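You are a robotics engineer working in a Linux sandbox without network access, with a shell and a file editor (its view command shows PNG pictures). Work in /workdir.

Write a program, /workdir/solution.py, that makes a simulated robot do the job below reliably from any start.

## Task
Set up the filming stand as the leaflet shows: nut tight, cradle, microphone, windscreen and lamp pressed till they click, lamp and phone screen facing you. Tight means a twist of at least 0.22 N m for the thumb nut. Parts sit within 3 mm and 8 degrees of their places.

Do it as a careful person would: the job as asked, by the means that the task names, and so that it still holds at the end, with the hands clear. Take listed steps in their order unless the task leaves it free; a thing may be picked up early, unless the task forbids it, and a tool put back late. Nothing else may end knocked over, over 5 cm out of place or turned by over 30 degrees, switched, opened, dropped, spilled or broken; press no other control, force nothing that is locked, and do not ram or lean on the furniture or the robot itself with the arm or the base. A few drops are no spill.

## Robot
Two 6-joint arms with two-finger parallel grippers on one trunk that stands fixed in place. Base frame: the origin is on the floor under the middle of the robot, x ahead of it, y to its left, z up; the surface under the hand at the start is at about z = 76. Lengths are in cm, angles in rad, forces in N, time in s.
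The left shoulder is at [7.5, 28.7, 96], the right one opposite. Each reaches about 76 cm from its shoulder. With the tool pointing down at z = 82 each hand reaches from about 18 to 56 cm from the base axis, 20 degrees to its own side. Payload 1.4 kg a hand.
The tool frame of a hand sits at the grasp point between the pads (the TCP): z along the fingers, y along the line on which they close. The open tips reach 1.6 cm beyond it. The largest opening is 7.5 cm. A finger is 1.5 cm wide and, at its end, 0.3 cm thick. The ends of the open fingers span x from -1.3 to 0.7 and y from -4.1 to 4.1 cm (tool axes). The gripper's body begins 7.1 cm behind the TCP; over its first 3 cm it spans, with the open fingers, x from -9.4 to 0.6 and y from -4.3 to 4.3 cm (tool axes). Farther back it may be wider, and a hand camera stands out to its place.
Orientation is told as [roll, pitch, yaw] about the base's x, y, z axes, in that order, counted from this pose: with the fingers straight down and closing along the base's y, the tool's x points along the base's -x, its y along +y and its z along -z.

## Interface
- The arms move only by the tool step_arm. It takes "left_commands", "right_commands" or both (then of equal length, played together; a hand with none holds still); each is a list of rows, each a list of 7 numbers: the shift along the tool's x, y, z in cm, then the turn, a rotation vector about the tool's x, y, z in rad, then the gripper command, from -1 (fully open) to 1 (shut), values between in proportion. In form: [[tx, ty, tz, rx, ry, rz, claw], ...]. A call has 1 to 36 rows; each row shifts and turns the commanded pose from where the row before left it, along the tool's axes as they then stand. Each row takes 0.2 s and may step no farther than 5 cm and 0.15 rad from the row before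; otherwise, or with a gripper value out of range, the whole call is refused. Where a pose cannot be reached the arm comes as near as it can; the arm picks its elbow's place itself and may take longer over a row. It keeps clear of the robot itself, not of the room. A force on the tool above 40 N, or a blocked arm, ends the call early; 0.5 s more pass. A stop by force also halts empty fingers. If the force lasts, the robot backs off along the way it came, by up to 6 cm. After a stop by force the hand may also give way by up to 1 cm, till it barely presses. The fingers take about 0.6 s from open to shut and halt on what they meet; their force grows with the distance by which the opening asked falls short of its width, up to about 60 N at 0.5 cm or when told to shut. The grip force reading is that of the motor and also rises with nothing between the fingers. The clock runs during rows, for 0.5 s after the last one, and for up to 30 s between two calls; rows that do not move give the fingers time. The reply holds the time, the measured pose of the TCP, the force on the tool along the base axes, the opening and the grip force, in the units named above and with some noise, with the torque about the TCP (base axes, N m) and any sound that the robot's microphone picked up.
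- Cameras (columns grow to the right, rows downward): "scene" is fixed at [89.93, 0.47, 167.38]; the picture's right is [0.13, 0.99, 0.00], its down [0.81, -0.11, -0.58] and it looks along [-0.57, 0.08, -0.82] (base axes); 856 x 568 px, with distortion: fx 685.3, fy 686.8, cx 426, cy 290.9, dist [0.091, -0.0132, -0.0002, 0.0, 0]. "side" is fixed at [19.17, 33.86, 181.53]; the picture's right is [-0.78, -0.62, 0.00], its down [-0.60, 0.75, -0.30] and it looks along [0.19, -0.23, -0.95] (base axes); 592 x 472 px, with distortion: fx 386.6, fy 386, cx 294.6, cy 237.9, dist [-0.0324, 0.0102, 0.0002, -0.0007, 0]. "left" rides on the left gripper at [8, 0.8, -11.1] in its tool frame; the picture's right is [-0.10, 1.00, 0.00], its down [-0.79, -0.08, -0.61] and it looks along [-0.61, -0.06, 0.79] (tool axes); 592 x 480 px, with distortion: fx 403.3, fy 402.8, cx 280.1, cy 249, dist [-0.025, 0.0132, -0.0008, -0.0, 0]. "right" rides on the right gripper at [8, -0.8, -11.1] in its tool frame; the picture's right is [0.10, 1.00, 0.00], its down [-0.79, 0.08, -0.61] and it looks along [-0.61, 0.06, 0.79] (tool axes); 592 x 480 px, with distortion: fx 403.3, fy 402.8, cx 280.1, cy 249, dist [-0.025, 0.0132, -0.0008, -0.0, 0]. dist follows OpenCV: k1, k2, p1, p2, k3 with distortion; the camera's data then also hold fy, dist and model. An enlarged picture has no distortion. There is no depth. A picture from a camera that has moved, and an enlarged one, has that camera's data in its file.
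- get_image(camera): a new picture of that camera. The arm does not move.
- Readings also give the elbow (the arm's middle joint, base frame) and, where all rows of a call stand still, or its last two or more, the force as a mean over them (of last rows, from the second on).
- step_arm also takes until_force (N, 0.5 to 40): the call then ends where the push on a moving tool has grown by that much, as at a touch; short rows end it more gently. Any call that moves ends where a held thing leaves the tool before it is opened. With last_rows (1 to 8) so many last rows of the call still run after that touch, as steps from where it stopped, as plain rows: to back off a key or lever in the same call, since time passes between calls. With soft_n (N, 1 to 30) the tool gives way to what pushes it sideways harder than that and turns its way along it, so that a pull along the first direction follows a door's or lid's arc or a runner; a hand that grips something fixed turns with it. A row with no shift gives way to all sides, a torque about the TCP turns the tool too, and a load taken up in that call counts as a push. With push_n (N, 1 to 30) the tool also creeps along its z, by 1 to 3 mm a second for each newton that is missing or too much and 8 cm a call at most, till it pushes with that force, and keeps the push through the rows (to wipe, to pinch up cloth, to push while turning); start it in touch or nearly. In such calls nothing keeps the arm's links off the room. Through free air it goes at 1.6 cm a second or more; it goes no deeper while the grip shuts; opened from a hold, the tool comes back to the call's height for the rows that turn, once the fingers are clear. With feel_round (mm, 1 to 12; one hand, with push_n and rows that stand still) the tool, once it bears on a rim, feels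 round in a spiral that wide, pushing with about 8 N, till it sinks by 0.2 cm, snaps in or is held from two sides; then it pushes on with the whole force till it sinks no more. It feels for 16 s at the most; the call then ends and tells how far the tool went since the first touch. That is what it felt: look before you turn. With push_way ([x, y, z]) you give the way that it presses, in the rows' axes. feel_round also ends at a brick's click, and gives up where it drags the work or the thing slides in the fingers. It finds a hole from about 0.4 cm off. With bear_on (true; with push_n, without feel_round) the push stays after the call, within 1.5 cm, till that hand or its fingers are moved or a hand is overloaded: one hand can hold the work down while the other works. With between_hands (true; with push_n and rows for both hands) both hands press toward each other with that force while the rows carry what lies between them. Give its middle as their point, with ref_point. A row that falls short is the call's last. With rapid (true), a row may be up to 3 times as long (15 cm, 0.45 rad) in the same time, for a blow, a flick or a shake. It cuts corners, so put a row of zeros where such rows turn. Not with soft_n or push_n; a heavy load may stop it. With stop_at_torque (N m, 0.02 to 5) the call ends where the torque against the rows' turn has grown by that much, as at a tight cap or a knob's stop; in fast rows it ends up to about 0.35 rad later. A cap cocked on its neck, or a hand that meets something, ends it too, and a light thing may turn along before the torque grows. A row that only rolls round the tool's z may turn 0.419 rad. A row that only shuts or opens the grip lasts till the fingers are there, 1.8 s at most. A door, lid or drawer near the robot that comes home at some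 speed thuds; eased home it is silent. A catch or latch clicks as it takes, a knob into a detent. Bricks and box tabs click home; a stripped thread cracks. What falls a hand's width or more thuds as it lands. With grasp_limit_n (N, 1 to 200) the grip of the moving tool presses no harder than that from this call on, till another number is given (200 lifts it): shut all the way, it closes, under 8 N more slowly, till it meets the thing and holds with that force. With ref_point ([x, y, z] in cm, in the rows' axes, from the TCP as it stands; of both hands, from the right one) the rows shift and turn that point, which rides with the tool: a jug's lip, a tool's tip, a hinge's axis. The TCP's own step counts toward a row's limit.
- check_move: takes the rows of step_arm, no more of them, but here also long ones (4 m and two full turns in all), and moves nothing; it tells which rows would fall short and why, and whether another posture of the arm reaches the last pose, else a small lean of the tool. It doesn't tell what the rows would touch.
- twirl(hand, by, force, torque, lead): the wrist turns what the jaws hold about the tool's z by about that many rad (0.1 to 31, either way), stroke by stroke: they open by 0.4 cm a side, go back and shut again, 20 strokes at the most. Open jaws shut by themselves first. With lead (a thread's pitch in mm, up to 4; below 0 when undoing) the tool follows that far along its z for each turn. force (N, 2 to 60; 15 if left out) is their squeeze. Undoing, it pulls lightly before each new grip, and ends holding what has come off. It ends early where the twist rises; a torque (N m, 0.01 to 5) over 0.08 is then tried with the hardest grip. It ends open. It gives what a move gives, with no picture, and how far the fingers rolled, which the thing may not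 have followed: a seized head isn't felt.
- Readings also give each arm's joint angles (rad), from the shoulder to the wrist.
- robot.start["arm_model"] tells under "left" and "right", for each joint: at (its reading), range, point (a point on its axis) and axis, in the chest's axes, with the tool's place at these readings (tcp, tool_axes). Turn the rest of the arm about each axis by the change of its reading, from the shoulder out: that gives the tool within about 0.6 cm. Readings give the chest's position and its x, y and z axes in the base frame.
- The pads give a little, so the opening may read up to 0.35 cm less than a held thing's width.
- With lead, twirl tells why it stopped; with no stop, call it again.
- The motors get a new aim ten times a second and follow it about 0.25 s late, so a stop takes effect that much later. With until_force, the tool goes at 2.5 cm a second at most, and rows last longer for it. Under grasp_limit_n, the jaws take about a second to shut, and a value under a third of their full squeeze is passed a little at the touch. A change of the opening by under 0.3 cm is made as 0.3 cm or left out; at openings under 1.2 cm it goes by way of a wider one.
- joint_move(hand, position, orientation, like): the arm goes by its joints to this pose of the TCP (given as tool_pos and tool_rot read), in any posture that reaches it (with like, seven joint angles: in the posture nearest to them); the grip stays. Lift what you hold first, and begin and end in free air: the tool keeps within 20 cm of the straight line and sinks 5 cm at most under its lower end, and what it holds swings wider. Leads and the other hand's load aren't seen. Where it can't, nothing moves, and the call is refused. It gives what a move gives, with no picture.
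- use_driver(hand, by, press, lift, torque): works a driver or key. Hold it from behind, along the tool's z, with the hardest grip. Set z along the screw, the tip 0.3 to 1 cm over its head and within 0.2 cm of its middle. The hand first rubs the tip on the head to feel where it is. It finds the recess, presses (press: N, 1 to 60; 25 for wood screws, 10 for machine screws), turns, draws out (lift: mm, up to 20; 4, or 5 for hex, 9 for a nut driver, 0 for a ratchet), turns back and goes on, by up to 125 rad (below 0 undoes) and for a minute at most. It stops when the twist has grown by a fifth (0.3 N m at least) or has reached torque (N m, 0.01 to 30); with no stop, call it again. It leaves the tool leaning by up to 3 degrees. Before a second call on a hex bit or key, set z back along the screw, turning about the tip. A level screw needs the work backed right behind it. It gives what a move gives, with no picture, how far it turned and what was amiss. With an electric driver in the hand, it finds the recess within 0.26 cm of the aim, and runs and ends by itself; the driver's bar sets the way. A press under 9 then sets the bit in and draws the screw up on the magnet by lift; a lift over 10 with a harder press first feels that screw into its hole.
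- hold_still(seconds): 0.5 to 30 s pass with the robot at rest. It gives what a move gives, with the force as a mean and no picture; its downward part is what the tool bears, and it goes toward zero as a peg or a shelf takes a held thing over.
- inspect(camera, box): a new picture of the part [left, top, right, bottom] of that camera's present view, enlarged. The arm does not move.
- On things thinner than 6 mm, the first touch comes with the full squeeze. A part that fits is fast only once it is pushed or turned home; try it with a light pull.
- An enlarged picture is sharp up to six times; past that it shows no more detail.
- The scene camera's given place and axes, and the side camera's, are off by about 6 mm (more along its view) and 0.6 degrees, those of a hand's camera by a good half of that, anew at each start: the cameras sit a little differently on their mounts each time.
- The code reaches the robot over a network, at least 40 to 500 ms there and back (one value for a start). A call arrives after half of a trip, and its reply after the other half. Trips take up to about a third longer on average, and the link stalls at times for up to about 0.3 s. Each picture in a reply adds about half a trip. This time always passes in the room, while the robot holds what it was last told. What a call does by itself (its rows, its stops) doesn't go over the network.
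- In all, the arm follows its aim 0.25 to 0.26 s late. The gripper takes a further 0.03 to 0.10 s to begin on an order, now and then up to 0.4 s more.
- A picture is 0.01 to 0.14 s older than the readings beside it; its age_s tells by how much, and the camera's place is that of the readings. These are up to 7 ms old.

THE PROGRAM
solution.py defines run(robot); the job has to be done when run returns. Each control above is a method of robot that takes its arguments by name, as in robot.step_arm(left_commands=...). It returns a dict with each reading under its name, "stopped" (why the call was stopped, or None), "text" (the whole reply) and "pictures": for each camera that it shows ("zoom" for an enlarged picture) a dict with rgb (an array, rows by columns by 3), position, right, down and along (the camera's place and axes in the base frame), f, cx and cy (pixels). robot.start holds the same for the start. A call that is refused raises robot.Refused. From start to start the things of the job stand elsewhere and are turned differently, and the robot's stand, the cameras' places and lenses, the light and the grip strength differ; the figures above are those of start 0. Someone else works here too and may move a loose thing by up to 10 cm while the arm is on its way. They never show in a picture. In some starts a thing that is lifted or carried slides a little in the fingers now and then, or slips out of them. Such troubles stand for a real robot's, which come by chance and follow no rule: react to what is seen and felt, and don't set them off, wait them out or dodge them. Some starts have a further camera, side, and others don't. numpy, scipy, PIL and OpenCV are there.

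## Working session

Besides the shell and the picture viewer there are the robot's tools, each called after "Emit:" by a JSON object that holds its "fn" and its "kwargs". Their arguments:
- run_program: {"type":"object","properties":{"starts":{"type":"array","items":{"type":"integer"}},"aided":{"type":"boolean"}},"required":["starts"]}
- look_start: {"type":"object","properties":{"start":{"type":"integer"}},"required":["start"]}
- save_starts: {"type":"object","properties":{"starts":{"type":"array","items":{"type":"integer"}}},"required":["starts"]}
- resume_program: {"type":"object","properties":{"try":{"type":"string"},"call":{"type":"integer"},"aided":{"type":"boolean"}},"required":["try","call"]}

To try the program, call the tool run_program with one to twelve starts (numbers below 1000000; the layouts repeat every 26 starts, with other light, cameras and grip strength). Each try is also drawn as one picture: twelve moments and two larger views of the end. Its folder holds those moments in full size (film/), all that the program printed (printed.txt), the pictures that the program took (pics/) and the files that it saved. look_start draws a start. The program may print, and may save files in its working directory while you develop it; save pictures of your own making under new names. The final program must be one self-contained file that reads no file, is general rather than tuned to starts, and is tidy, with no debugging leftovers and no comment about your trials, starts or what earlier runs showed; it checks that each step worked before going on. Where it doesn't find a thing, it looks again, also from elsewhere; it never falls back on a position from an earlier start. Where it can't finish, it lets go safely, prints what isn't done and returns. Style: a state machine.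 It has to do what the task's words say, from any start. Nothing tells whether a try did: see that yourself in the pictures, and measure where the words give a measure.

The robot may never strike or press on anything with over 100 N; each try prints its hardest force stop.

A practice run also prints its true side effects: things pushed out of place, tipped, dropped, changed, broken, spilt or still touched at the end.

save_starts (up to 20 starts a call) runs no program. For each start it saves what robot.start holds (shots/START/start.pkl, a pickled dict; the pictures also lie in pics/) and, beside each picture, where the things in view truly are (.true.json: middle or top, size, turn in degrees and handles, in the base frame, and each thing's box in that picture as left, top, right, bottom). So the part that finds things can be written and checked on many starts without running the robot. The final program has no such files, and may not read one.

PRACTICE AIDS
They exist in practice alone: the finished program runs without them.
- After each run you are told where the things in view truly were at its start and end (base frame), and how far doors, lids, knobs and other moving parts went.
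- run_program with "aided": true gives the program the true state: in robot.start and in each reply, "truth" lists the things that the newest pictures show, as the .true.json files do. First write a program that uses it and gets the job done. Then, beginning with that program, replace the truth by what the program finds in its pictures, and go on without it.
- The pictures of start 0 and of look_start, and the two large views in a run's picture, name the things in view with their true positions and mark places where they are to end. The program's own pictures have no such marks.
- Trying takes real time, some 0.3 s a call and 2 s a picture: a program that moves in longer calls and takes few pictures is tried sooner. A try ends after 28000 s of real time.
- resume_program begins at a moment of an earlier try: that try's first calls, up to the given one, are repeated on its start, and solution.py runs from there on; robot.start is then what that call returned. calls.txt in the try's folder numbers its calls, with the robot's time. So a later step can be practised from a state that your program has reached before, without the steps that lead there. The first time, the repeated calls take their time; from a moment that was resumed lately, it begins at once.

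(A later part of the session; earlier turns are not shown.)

View /workdir/v/a.png

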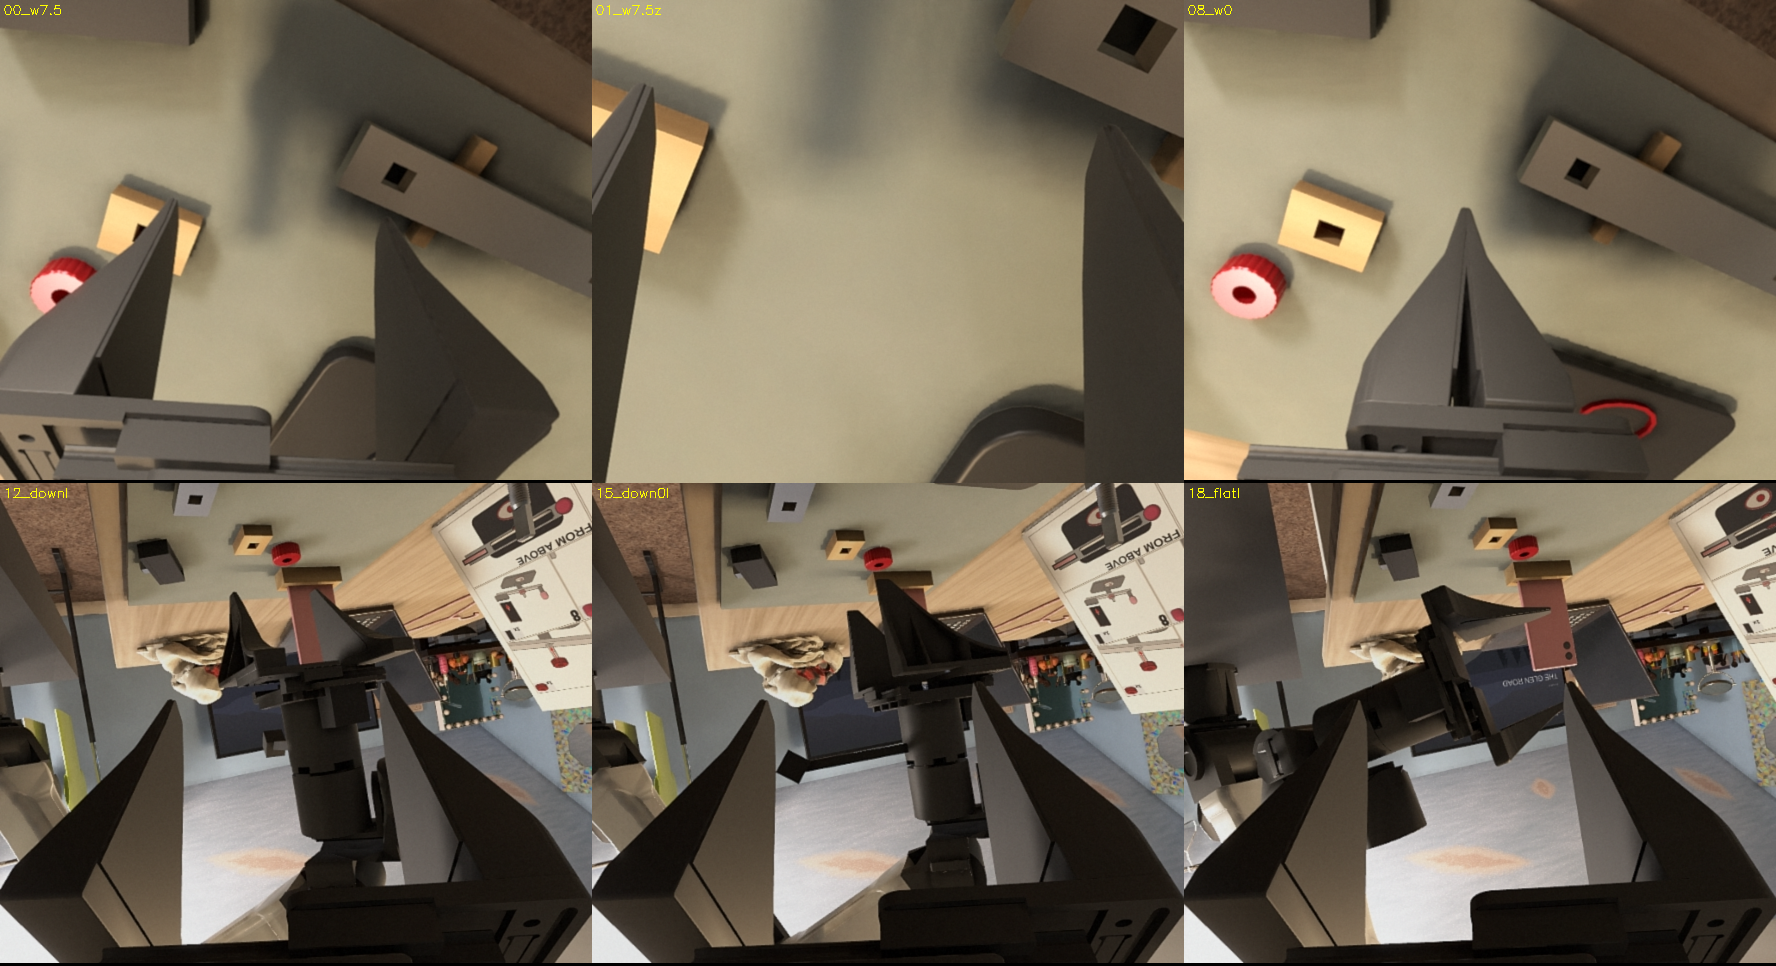

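```bash
cd /workdir && ls && wc -l src/*.py *.py
```

```text
armdata.pkl
cad.json
cad0.py
cadfit.py
camfix.pkl
exp.py
mont.py
pics
runs
shots
solution.py
src
start0
t1.py
t2.py
t3.py
t4.py
t5.py
t6.py
t7.py
tools.py
v
   56 src/dev.py
   10 src/head.py
  107 src/kin.py
  132 src/shape.py
  252 src/vision.py
   69 cad0.py
   63 cadfit.py
   32 exp.py
   16 mont.py
  205 solution.py
   19 t1.py
   10 t2.py
   12 t3.py
   16 t4.py
   21 t5.py
   14 t6.py
   17 t7.py
   27 tools.py
 1078 total
```

```bash
cd /workdir && cat src/head.py src/kin.py src/shape.py
```

```text
import math

import cv2
import numpy as np
from scipy.linalg import block_diag
from scipy.spatial import ConvexHull
from scipy.spatial.transform import Rotation

PIXEL_ORIGIN = 0.5
EDGE_NOISE = 1.2

TOOL_DOWN = np.diag([-1.0, 1.0, -1.0])
X, Y, Z = np.eye(3)


def rot(vector):
    """Rotation matrix of a rotation vector."""
    return cv2.Rodrigues(np.asarray(vector, float))[0]


def rotvec(matrix):
    return Rotation.from_matrix(matrix).as_rotvec()


def pose(position=(0, 0, 0), rotation=None):
    T = np.eye(4)
    T[:3, 3] = position
    if rotation is not None:
        T[:3, :3] = rotation
    return T


def inv(T):
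    return pose(-T[:3, :3].T @ T[:3, 3], T[:3, :3].T)


def apply(T, points):
    return np.asarray(points, float) @ T[:3, :3].T + T[:3, 3]


def unit(v):
    v = np.asarray(v, float)
    return v / np.maximum(np.linalg.norm(v, axis=-1, keepdims=True), 1e-12)


def wrap(angle):
    return (angle + math.pi) % (2 * math.pi) - math.pi


def tool_axes(heading=0.0, lean=0.0, roll=0.0):
    """Tool that leans from straight down toward the heading and is then rolled about its z (degrees)."""
    return rot(Z * math.radians(heading)) @ rot(-Y * math.radians(lean)) @ TOOL_DOWN @ rot(Z * math.radians(roll))


class Chain:
    """Kinematics of one arm, from the robot's own arm model."""
    USED = [0, 1, 3, 4, 5, 6]

    def __init__(self, model, chest):
        self.zero = np.array(model['at'])[self.USED]
        self.limits = np.array(model['range'])[self.USED]
        self.points = np.array(model['point'])[self.USED] + chest
        self.axes = unit(np.array(model['axis'])[self.USED])
        u, _, vt = np.linalg.svd(np.array(model['tool_axes']).T)
        self.tool = pose(np.array(model['tcp']) + chest, u @ vt)
        a, b = self.axes[4:]
        s = np.linalg.lstsq(np.c_[a, -b], self.points[5] - self.points[4], rcond=None)[0]
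        self.wrist = self.points[4] + s[0] * a
        self.wrist_in_tool = apply(inv(self.tool), self.wrist)

    def links(self, q):
        """The motion of each link from the model's posture."""
        T, out = np.eye(4), []
        for point, axis, turn in zip(self.points, self.axes, q - self.zero):
            R = rot(axis * turn)
            T = T @ pose(point - R @ point, R)
            out.append(T)
        return out

    def forward(self, q):
        return self.links(q)[-1] @ self.tool

    def inverse(self, T):
        """Joint angles for a tool pose (elbow up, arm forward), or None out of reach."""
        p, w = self.points, self.axes
        normal = w[1]
        radial = np.cross(normal, Z)
        flat = lambda v: complex(v @ radial, -v[2])
        wrist = apply(T, self.wrist_in_tool) - p[0]
        swing = wrap(math.atan2(wrist[1], wrist[0]) - math.atan2(radial[1], radial[0]))
        back = rot(-Z * swing)
        wrist, R = back @ wrist + p[0], back @ T[:3, :3] @ self.tool[:3, :3].T
        roll_axis = R @ w[5]
        along = self.tool[:3, 2] @ w[5]
        pitch = np.angle(flat(roll_axis * along) / flat(self.wrist - p[3]))
        reach = flat(wrist - p[1]) - flat(self.wrist - p[3]) * np.exp(1j * pitch)
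        upper, fore = flat(p[2] - p[1]), flat(p[3] - p[2])
        c = (abs(reach) ** 2 - abs(upper) ** 2 - abs(fore) ** 2) / (2 * abs(upper) * abs(fore))
        if abs(c) > 0.995:
            return None
        elbow = math.acos(c) - np.angle(fore / upper)
        shoulder = np.angle(reach / (upper + fore * np.exp(1j * elbow)))
        R = rot(-normal * pitch) @ R
        v = R @ w[5]
        yaw = math.atan2(np.cross(w[5], v) @ w[4], w[5] @ v)
        roll = rotvec(rot(-w[4] * yaw) @ R) @ w[5]
        q = self.zero + [swing * w[0][2], shoulder, elbow, pitch - shoulder - elbow, yaw, roll]
        middle = self.limits.mean(1)
        return middle + wrap(q - middle)

    def margin(self, T):
        """How far the pose keeps the joints from their ends and the elbow from straight (rad)."""
        q = self.inverse(T)
        if q is None:
            return -1.0
        room = np.minimum(q - self.limits[:, 0], self.limits[:, 1] - q)
        return float(min(room.min(), 0.6 * (q[2] - 0.25)))


DARK, LIGHT, RED, METAL, WOOD = range(5)
TONES = np.array([[-1, 0], [1, 0], [0, 1], [0, 0], [0, 0.6]])


def circle(radius, sides=48, phase=0.0):
    a = (np.arange(sides) + phase) * 2 * math.pi / sides
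    return radius * np.c_[np.cos(a), np.sin(a)]


def rectangle(depth, width, corner=0.0, steps=4):
    quadrants = [(1, 1), (-1, 1), (-1, -1), (1, -1)]
    if not corner:
        return np.array(quadrants) * [depth / 2, width / 2]
    arc = np.linspace(0, math.pi / 2, steps + 1)
    return np.vstack([np.multiply(s, [depth / 2 - corner, width / 2 - corner])
                      + corner * np.c_[np.cos(arc + k * math.pi / 2), np.sin(arc + k * math.pi / 2)]
                      for k, s in enumerate(quadrants)])


def inset(outline, by):
    """A convex outline with each side moved inward."""
    side = unit(np.roll(outline, -1, 0) - outline)
    inward = np.c_[-side[:, 1], side[:, 0]]
    before = np.roll(inward, 1, 0)
    return outline + by * (inward + before) / (1 + (inward * before).sum(1, keepdims=True))


def at_height(outline, z):
    return np.c_[outline, np.full(len(outline), float(z))]


def prism(outline, profile):
    """Rings of an outline, for a profile of (inset, height)."""
    return np.array([at_height(inset(outline, by), z) for by, z in profile])


def lathe(profile, sides=48, phase=0.0):
    """Rings of a turned body, for a profile of (radius, height)."""
    return np.array([at_height(circle(r, sides, phase), z) for r, z in profile])


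def rounded(bottom, top, radius):
    """Profile of a slab with rounded rims."""
    arc = [(radius * (1 - math.sin(a)), radius * (1 - math.cos(a))) for a in np.linspace(0, math.pi / 2, 4)]
    return [(by, bottom + h) for by, h in arc] + [(by, top - h) for by, h in arc[::-1]]


class Shape:
    """A thing's edges (to find it in pictures) and convex solids (for hiding and for clearance)."""

    def __init__(self):
        self.ends = np.zeros((0, 2, 3))
        self.normals = np.zeros((0, 2, 3))
        self.tones = np.zeros((0, 2), int)
        self.drawn = np.zeros(0, bool)
        self.solids = []

    def edges(self, a, b, left, right, tones, T=None):
        """Edges from a to b, with the normals and tones of the faces to their left and right."""
        T = np.eye(4) if T is None else T
        ends = np.stack([a, b], -2).reshape(-1, 2, 3)
        normals = np.stack([np.broadcast_to(n, np.shape(a)) for n in (left, right)], -2).reshape(-1, 2, 3)
        tones = np.stack([np.broadcast_to(t, np.shape(a)[:-1]) for t in tones], -1).reshape(-1, 2)
        bend = (normals[:, 0] * normals[:, 1]).sum(1)
        self.drawn = np.r_[self.drawn, (bend < 0.55) | (tones[:, 0] != tones[:, 1])]
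        self.ends = np.concatenate([self.ends, apply(T, ends)])
        self.normals = np.concatenate([self.normals, normals @ T[:3, :3].T])
        self.tones = np.concatenate([self.tones, tones])
        return self

    def solid(self, points, T=None):
        points = np.reshape(points, (-1, 3))
        points = points if T is None else apply(T, points)
        planes = np.unique(ConvexHull(points).equations.round(4), axis=0)
        middle = (points.max(0) + points.min(0)) / 2
        self.solids.append((planes, middle, np.linalg.norm(points - middle, axis=1).max()))
        return self

    def loft(self, rings, tone, T=None, solid=True, base=None):
        """A skin over rings, from the lowest up; base is the tone of a surface that it rises from."""
        ahead = np.roll(rings, -1, 1)
        faces = unit(np.cross(ahead[1:] - rings[:-1], rings[1:] - ahead[:-1]))
        band = np.broadcast_to(tone, len(faces))
        cap = np.broadcast_to(Z, faces[:1].shape)
        skin = np.concatenate([-cap if base is None else cap, faces, cap])
        tones = np.r_[band[0] if base is None else base, band, band[-1]][:, None]
        self.edges(rings, ahead, skin[1:], skin[:-1], (tones[1:], tones[:-1]), T)
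        self.edges(rings[:-1], rings[1:], np.roll(faces, 1, 1), faces, (band[:, None], band[:, None]), T)
        return self.solid(rings[:, ::max(1, rings.shape[1] // 16)], T) if solid else self

    def mark(self, outline, z, inside, outside, T=None):
        """A patch or a hole's rim on a face that looks up."""
        ring = at_height(outline, z)
        return self.edges(ring, np.roll(ring, -1, 0), Z, Z, (inside, outside), T)

    def hides(self, eye, points, grow=-0.04):
        """Which points are hidden from the eye (both in the shape's frame)."""
        hidden = np.zeros(len(points), bool)
        rays = points - eye
        length = np.linalg.norm(rays, axis=1)
        for planes, middle, radius in self.solids:
            near = np.flatnonzero(np.linalg.norm(np.cross(rays, middle - eye), axis=1) < (radius + abs(grow)) * length)
            if len(near):
                slope = rays[near] @ planes[:, :3].T
                cut = (grow - planes[:, 3] - planes[:, :3] @ eye) / np.where(np.abs(slope) < 1e-9, 1e-9, slope)
                enter = np.where(slope <= -1e-9, cut, 0).max(1)
                leave = np.where(slope > -1e-9, cut, 1).min(1)
                hidden[near] |= np.maximum(enter, 0) < np.minimum(leave, 1)
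        return hidden

    def distance(self, points):
        """About how far points (in the shape's frame) lie outside it."""
        gap = np.full(len(points), 9.0)
        for planes, middle, radius in self.solids:
            near = np.flatnonzero(np.linalg.norm(points - middle, axis=1) < radius + 5)
            if len(near):
                gap[near] = np.minimum(gap[near], (points[near] @ planes[:, :3].T + planes[:, 3]).max(1))
        return gap


class Body:
    """A shape (or a camera, which has none) at a pose in the base frame."""

    def __init__(self, name, shape=None, T=None, blur=-0.04):
        self.name, self.shape, self.blur = name, shape, blur
        self.T = np.eye(4) if T is None else np.array(T)

    @property
    def position(self):
        return self.T[:3, 3]
```

```bash
cd /workdir && cat src/vision.py src/dev.py
```

```text
class View:
    """One picture without distortion, tied to a camera body."""

    def __init__(self, picture, camera=None):
        rgb = np.asarray(picture['rgb'], np.uint8)
        self.f, self.centre = float(picture['f']), np.array([picture['cx'], picture['cy']], float) - PIXEL_ORIGIN
        self.size = np.array(rgb.shape[1::-1])
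        if 'dist' in picture:
            lens = lambda fy: np.array([[self.f, 0, self.centre[0]], [0, fy, self.centre[1]], [0, 0, 1]])
            maps = cv2.initUndistortRectifyMap(lens(picture.get('fy', self.f)), np.array(picture['dist'], float), None,
                                               lens(self.f), tuple(map(int, self.size)), cv2.CV_32FC1)
            rgb = cv2.remap(rgb, *maps, cv2.INTER_CUBIC, borderMode=cv2.BORDER_REPLICATE)
        u, _, vt = np.linalg.svd(np.c_[picture['right'], picture['down'], picture['along']])
        self.camera = camera or Body('camera', T=pose(picture['position'], u @ vt))
        self.rgb = cv2.GaussianBlur(rgb.astype(np.float32), (0, 0), 0.7)
        self.maps = {}

    def project(self, points):
        p = apply(inv(self.camera.T), points)
        return self.centre + self.f * p[..., :2] / np.maximum(p[..., 2:], 0.5), p[..., 2]

    def shows(self, points, border=4):
        uv, depth = self.project(points)
        return (depth > 3) & (uv > border).all(-1) & (uv < self.size - 1 - border).all(-1)

    def colours(self, uv):
        uv = np.asarray(uv, np.float32)
        flat = uv.reshape(-1, uv.shape[-2], 2)
        return cv2.remap(self.rgb, flat, None, cv2.INTER_LINEAR, borderMode=cv2.BORDER_REPLICATE).reshape(*uv.shape[:-1], 3)

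    def response(self, kind, direction, slack):
        """How well each pixel shows an edge of this kind (0 any, 1 brighter, 2 redder) and direction."""
        key = (kind, direction, slack)
        if key in self.maps:
            return self.maps[key]
        if 'slopes' not in self.maps:
            log = np.log(cv2.GaussianBlur(self.rgb, (0, 0), 0.7) + 14)
            channels = log.mean(2), (log[..., 0] - log[..., 1]) * 1.5
            self.maps['slopes'] = [[cv2.Sobel(c, cv2.CV_32F, *d) / 8 for d in ((1, 0), (0, 1))] for c in channels]
        if slack:
            step = max(1, slack // 2)
            wide = cv2.dilate(self.response(kind, direction, 0), np.ones((slack + 1 | 1,) * 2, np.uint8))
            small = cv2.resize(wide, None, fx=1 / step, fy=1 / step, interpolation=cv2.INTER_AREA)
            result = cv2.GaussianBlur(small, (0, 0), 0.5 * slack / step)
        elif kind:
            gx, gy = self.maps['slopes'][kind - 1]
            angle = direction * math.pi / 8
            along = np.maximum(gx * math.cos(angle) + gy * math.sin(angle), 0)
            power = gx * gx + gy * gy + 1e-8
            aligned = along * along / power
            result = aligned * aligned * aligned * power / (power + (0.035 if kind == 1 else 0.05) ** 2)
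        else:
            result = np.maximum.reduce([self.response(k, d % 16, 0) for k in (1, 2) for d in (direction, direction + 8)])
        self.maps[key] = result
        return result


class Outline:
    """The points of a body's edges that a view should show."""

    def __init__(self, view, body, others=(), spacing=7.0, border=4):
        self.view, self.body = view, body
        shape = body.shape
        eye = apply(inv(body.T), view.camera.position)
        sight = unit(eye - shape.ends.mean(1))
        facing = np.einsum('nkc,nc->nk', shape.normals, sight)
        front = facing > 0
        contour = front[:, 0] != front[:, 1]
        keep = np.flatnonzero(contour | (shape.drawn & (facing.min(1) > 0.1)))
        uv, depth = view.project(apply(body.T, shape.ends[keep]))
        length = np.minimum(np.linalg.norm(uv[:, 1] - uv[:, 0], axis=1), 4000) * (depth.min(1) > 1)
        total = np.r_[0, np.cumsum(length)]
        marks = np.arange(spacing / 2, total[-1], spacing)
        k = np.searchsorted(total, marks) - 1
        edge = keep[k]
        a, b = shape.ends[edge, 0], shape.ends[edge, 1]
        points = a + (b - a) * ((marks - total[k]) / length[k])[:, None]
        world = apply(body.T, points)
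        seen = np.flatnonzero(view.shows(world, border))
        seen = seen[~shape.hides(eye, points[seen])]
        for other in others:
            if other is not body:
                back = inv(other.T)
                seen = seen[~other.shape.hides(apply(back, view.camera.position), apply(back, world[seen]), other.blur)]
        edge = edge[seen]
        self.edge, self.frac = edge, ((marks - total[k]) / length[k])[seen]
        self.points, self.tangents = points[seen], unit(b - a)[seen]
        contrast = (TONES[shape.tones[edge]] * (front[edge] * [1, -1])[..., None]).sum(1)
        self.kind = np.where(contrast[:, 1] != 0, 2, np.where(contrast[:, 0] != 0, 1, 0))
        self.sign = np.where(np.where(self.kind == 2, contrast[:, 1], contrast[:, 0]) < 0, -1.0, 1.0)
        self.weight = np.where(contour[edge] | (self.kind > 0), 1.0, 0.4)

    def __len__(self):
        return len(self.points)

    def place(self):
        """Pixels, edge normals (toward the brighter or redder side) and pixel motion per shift of each point."""
        self.world = apply(self.body.T, self.points)
        self.uv, depth = self.view.project(self.world)
        axes = self.view.camera.T[:3, :3].T
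        slope = (self.uv - self.view.centre)[..., None] * axes[2]
        self.motion = (self.view.f * axes[:2] - slope) / np.maximum(depth, 0.5)[:, None, None]
        along = unit(np.einsum('nij,nj->ni', self.motion, self.tangents @ self.body.T[:3, :3].T))
        self.normal = np.c_[along[:, 1], -along[:, 0]] * self.sign[:, None]
        return self

    def candidates(self, reach):
        """The strongest edges across each point: their pixels and strengths."""
        across = np.arange(-reach - 2, reach + 3.0)
        along = np.array([-2.0, 0, 2])[:, None, None, None] * np.c_[-self.normal[:, 1], self.normal[:, 0]][:, None]
        colour = self.view.colours(self.uv[:, None] + across[:, None] * self.normal[:, None] + along).mean(0)
        step, level = colour[:, 2:] - colour[:, :-2], (colour[:, 2:] + colour[:, :-2]) / 2
        size = np.linalg.norm(step, axis=2)
        change = step / (level + 14)
        agrees = np.where(self.kind[:, None] == 2, change[..., 0] - change[..., 1], change.sum(2)) > 0
        contrast = np.linalg.norm(change, axis=2)[:, 1:-1]
        before, here, after = size[:, :-2], size[:, 1:-1], size[:, 2:]
        strength = contrast ** 2 / (contrast ** 2 + 0.11 ** 2) * ((here >= before) & (here > after) & (here > 3.5))
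        strength *= np.where(agrees[:, 1:-1] | (self.kind[:, None] == 0), 1.0, np.where(self.kind == 1, 0.4, 0.1)[:, None])
        offset = across[2:-2] + 0.5 * (before - after) / np.minimum(before - 2 * here + after, -1e-6) * (strength > 0)
        best = np.argsort(-strength, 1)[:, :4]
        self.offsets = np.take_along_axis(offset, best, 1) + (self.uv * self.normal).sum(1, keepdims=True)
        self.strengths = np.take_along_axis(strength, best, 1)
        self.found = self.uv[:, None] + np.take_along_axis(offset, best, 1)[..., None] * self.normal[:, None]
        return self

    def misfit(self, tolerance):
        """Distance to the likeliest edge (pixels), and how far it is to be trusted."""
        gaps = ((self.found - self.uv[:, None]) * self.normal[:, None]).sum(2)
        trust = self.strengths / (1 + (gaps / tolerance) ** 2) ** 2
        rows, best = np.arange(len(gaps)), trust.argmax(1)
        return gaps[rows, best], trust[rows, best]


class Freedom:
    """How a body may differ from its present pose: spreads of shift (cm) and turn (degrees) about a pivot."""

    def __init__(self, body, shift, turn, pivot=None, axes=None, riders=()):
        self.bodies = [body, *riders]
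        self.homes = [b.T.copy() for b in self.bodies]
        self.pivot = np.array(body.position if pivot is None else pivot, float)
        axes = np.eye(3) if axes is None else axes
        self.basis = block_diag(axes * np.broadcast_to(shift, 3), axes * np.radians(np.broadcast_to(turn, 3)))

    def set(self, amount):
        step = self.basis @ amount
        R = rot(step[3:])
        self.centre = self.pivot + step[:3]
        for body, home in zip(self.bodies, self.homes):
            body.T = pose(self.centre - R @ self.pivot, R) @ home

    def jacobian(self, outline):
        sign = (outline.body in self.bodies) - (outline.view.camera in self.bodies)
        turn = np.cross((outline.world - self.centre)[:, None], outline.motion)
        return sign * np.concatenate([outline.motion, turn], 2) @ self.basis


class Fit:
    """Moves free bodies and cameras till the bodies' edges lie on those in the views."""

    def __init__(self, pairs, freedoms, others=()):
        self.pairs, self.freedoms, self.others = pairs, freedoms, others
        self.set(np.zeros(6 * len(freedoms)))

    def set(self, state):
        self.state = state
        for freedom, amount in zip(self.freedoms, state.reshape(-1, 6)):
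            freedom.set(amount)

    def outlines(self, spacing, border=4):
        made = (Outline(view, body, self.others, spacing, border) for view, body in self.pairs)
        return [o.place() for o in made if len(o) > 1]

    def jacobian(self, outline):
        return np.concatenate([f.jacobian(outline) for f in self.freedoms], 2)

    def guesses(self, count, rng):
        """Likely states from a random search that narrows step by step."""
        outlines = self.outlines(7.0, -15)
        if not outlines:
            return [self.state]
        share = min(1.0, 320 / sum(map(len, outlines)))
        parts = []
        for o in outlines:
            pick = np.flatnonzero(rng.random(len(o)) < max(share, 25 / len(o)))
            direction = np.round(np.arctan2(o.normal[:, 1], o.normal[:, 0]) * 8 / math.pi).astype(int)
            group = o.kind * 16 + direction % np.where(o.kind, 16, 8)
            parts.append((o.view, o.uv[pick], self.jacobian(o)[pick], group[pick], o.weight[pick], o.normal[pick]))
        rows = np.vstack([np.einsum('ni,nij->nj', p[5], p[2]) for p in parts])
        spread, ways = np.linalg.eigh(rows.T @ rows / len(rows))
        spread = np.sqrt(np.maximum(spread, 1e-9))
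        states = np.vstack([np.zeros(len(spread)), 1.2 * rng.standard_normal((2500, len(spread))) * (spread > 1) @ ways.T])
        for slack in [s for s in (24, 14, 8, 4, 2) if s < max(0.7 * spread.max(), 5)]:
            scores = np.zeros(len(states))
            for view, uv, jacobian, groups, weight, _ in parts:
                step = max(1, slack // 2)
                moved = (uv[..., None] + jacobian @ (states - self.state).T + 0.5) / step
                for g in np.unique(groups):
                    image, k = view.response(g // 16, g % 16, slack), groups == g
                    u, v = moved[k, 0].astype(int), moved[k, 1].astype(int)
                    inside = (u >= 0) & (v >= 0) & (u < image.shape[1]) & (v < image.shape[0])
                    scores += weight[k] @ np.where(inside, image[v * inside, u * inside], 0.2)
            scores = scores / sum(p[4].sum() for p in parts) - 0.006 * (states ** 2).sum(1)
            order = np.argsort(-scores)[:400]
            pixels, free, kept = states[order] @ ways * spread, np.ones(len(order), bool), []
            while free.any() and len(kept) < 24:
                kept.append(np.argmax(free))
                free &= np.linalg.norm(pixels - pixels[kept[-1]], axis=1) > max(0.5 * slack, 2.5)
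            best = states[order[kept]]
            jitter = rng.standard_normal((60, len(best), len(spread))) * np.minimum(0.4 * slack / spread, 0.6) * (spread > 1)
            states = np.vstack([best, (best + jitter * rng.uniform(0.3, 1.2, (60, 1, 1)) @ ways.T).reshape(-1, len(spread))])
        return list(best[:count])

    def refine(self, tolerances=(4.0, 2.5, 1.5, 1.0), spacing=7.0):
        """Robust least squares from the present state; gives the share of the edges that is borne out."""
        self.quality, self.support, self.shares = 0.0, 0.0, {}
        self.information = np.eye(len(self.state))
        for tolerance in tolerances:
            outlines = [o.candidates(int(2 * tolerance + 2)) for o in self.outlines(spacing)]
            if not outlines:
                return 0.0
            for _ in range(4):
                information, pull = np.eye(len(self.state)), -self.state
                for o in outlines:
                    gaps, trust = o.misfit(tolerance)
                    rows = np.einsum('ni,nij->nj', o.normal, self.jacobian(o))
                    weighted = rows.T * trust * o.weight * spacing / 7 / (EDGE_NOISE * max(tolerance, 1)) ** 2
                    information, pull = information + weighted @ rows, pull + weighted @ gaps
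                self.set(self.state + np.linalg.solve(information, pull))
                outlines = [o.place() for o in outlines]
        self.information, self.last = information, outlines
        for o in outlines:
            got, of = self.shares.get(o.body.name, (0, 0))
            self.shares[o.body.name] = (got + o.misfit(1.8)[1] @ o.weight, of + o.weight.sum())
        self.support = sum(got for got, _ in self.shares.values())
        self.quality = self.support / (sum(of for _, of in self.shares.values()) + 4)
        return self.quality

    def solve(self, count=4, seed=0):
        """Searches, refines the best guesses and keeps the one that the views bear out best."""
        results = []
        for guess in [self.state, *self.guesses(count, np.random.default_rng(seed))]:
            self.set(guess)
            results.append((self.refine((3.5, 2.0, 1.3), 11.0) - 0.003 * self.state @ self.state, self.state))
        self.set(max(results, key=lambda r: r[0])[1])
        return self.refine((1.6, 1.0), 6.0)

    def share(self, body):
        got, of = self.shares.get(body.name, (0, 0))
        return got / (of + 4)
import pickle, os
class Dev:
    """Minimal harness for exploration."""
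    def __init__(s, robot):
        s.robot=robot; s.r=robot.start; s.log=[]; s.hist=[]
        m=robot.start.get('arm_model') or pickle.load(open('/workdir/shots/1/start.pkl','rb'))['arm_model']
        s.chain={h:Chain(m[h],np.array(robot.start['chest position'])) for h in ('left','right')}
        s.cmd={h:s.T(h) for h in s.chain}; s.claw={h:-1 for h in s.chain}
        s.cam={'left':np.array([8,.8,-11.1]),'right':np.array([8,-.8,-11.1])}
    def T(s,h):
        return pose(s.r[h+'_tool_pos'],Rotation.from_euler('xyz',s.r[h+'_tool_rot']).as_matrix()@TOOL_DOWN)
    def q(s,h): return np.array(s.r[h+'_joint angles'])[Chain.USED]
    def play(s,h,poses,**kw):
        for i in range(0,len(poses),36):
            rows=[]
            for T in poses[i:i+36]:
                d=inv(s.cmd[h])@T; rows.append([*map(float,d[:3,3]),*map(float,rotvec(d[:3,:3])),s.claw[h]]); s.cmd[h]=T
            s.r=s.robot.step_arm(**{h+'_commands':rows},**kw)
            for l in s.r['text'].split('\n'):
                if l.split(':')[0] not in s.r or l.startswith('stopped') or 'sound' in l:
                    if 'joints allow' not in l: print('   >>',l)
            if s.r['stopped']:
                print('STOP',s.r['stopped']); s.cmd[h]=s.T(h); break
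        return s.r
    def line(s,h,T,step=2.0,hold=0,**kw):
        A=s.cmd[h]; w=rotvec(T[:3,:3]@A[:3,:3].T); d=T[:3,3]-A[:3,3]
        n=max(1,int(np.ceil(max(np.linalg.norm(d)/step,np.linalg.norm(w)/0.12))))
        return s.play(h,[pose(A[:3,3]+d*k/n,rot(w*k/n)@A[:3,:3]) for k in range(1,n+1)]+[T]*hold,**kw)
    def jmove(s,h,T,hold=2,**kw):
        c=s.chain[h]; a=c.inverse(s.cmd[h]); b=c.inverse(T)
        n=max(2,int(np.ceil(max(np.abs(a-b).max()/0.07,np.linalg.norm(T[:3,3]-s.cmd[h][:3,3])/2.5,np.linalg.norm(rotvec(T[:3,:3]@s.cmd[h][:3,:3].T))/0.09))))
        return s.play(h,[c.forward(a+(b-a)*k/n) for k in range(1,n)]+[T]*(1+hold),**kw)
    def grip(s,h,width,n=1,**kw):
        s.claw[h]=float(np.clip(1-2*width/7.5,-1,1)); return s.play(h,[s.cmd[h]]*n,**kw)
    def lookpose(s,h,P,heading,lean,dist,roll=0,off=18.6):
        R=tool_axes(heading,lean,roll); a=np.radians(off)
        ray=np.array([-np.sin(a),0,np.cos(a)])
        return pose(np.array(P)-R@(s.cam[h]+dist*ray),R)
    def snap(s,cam,tag,box=None):
        r=s.robot.inspect(camera=cam,box=[int(b) for b in box]) if box is not None else s.robot.get_image(camera=cam)
        p=r['pictures']['zoom' if box is not None else cam]
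        s.log.append(dict(tag=tag,cam=cam,box=box,pic=p,read={k:v for k,v in s.r.items() if k not in('pictures','truth','arm_model')},truth=r.get('truth'),cmd=dict(s.cmd)))
        cv2.imwrite(f'{len(s.log)-1:02d}_{tag}.png',p['rgb'][:,:,::-1])
        return r
    def pix(s,p,P):
        d=np.array(P)-p['position']; z=d@p['along']
        return np.array([p['cx']+p['f']*(d@p['right'])/z,p['cy']+p['f']*(d@p['down'])/z]),z
    def zoom(s,cam,p,P,radius,tag):
        (u,v),z=s.pix(p,P); H,W=p['rgb'].shape[:2]; hh=max(H/12,radius*p['f']/z); hw=hh*W/H
        u=np.clip(u,hw,W-hw); v=np.clip(v,hh,H-hh)
        return s.snap(cam,tag,[u-hw,v-hh,u+hw,v+hh])
    def save(s): pickle.dump(s.log,open('log.pkl','wb')); pickle.dump(s.hist,open('hist.pkl','wb'))
    def out(s,*a): print(*a,file=open('log.txt','a'))
    def say(s,h,tag=''):
        d=s.T(h)[:3,3]-s.cmd[h][:3,3]; w=np.degrees(rotvec(s.T(h)[:3,:3]@s.cmd[h][:3,:3].T))
        s.hist.append(dict(tag=tag,h=h,cmd=s.cmd[h].copy(),read={k:v for k,v in s.r.items() if k not in('pictures','truth','arm_model')})); s.out(tag,'t',s.r['clock'],'pos',s.r[h+'_tool_pos'],'off',d.round(2),w.round(1),'F',s.r[h+'_wrist_force'],'M',s.r[h+'_ft_torque'],'w',s.r[h+'_grip_width'],s.r['stopped'] or '')
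```

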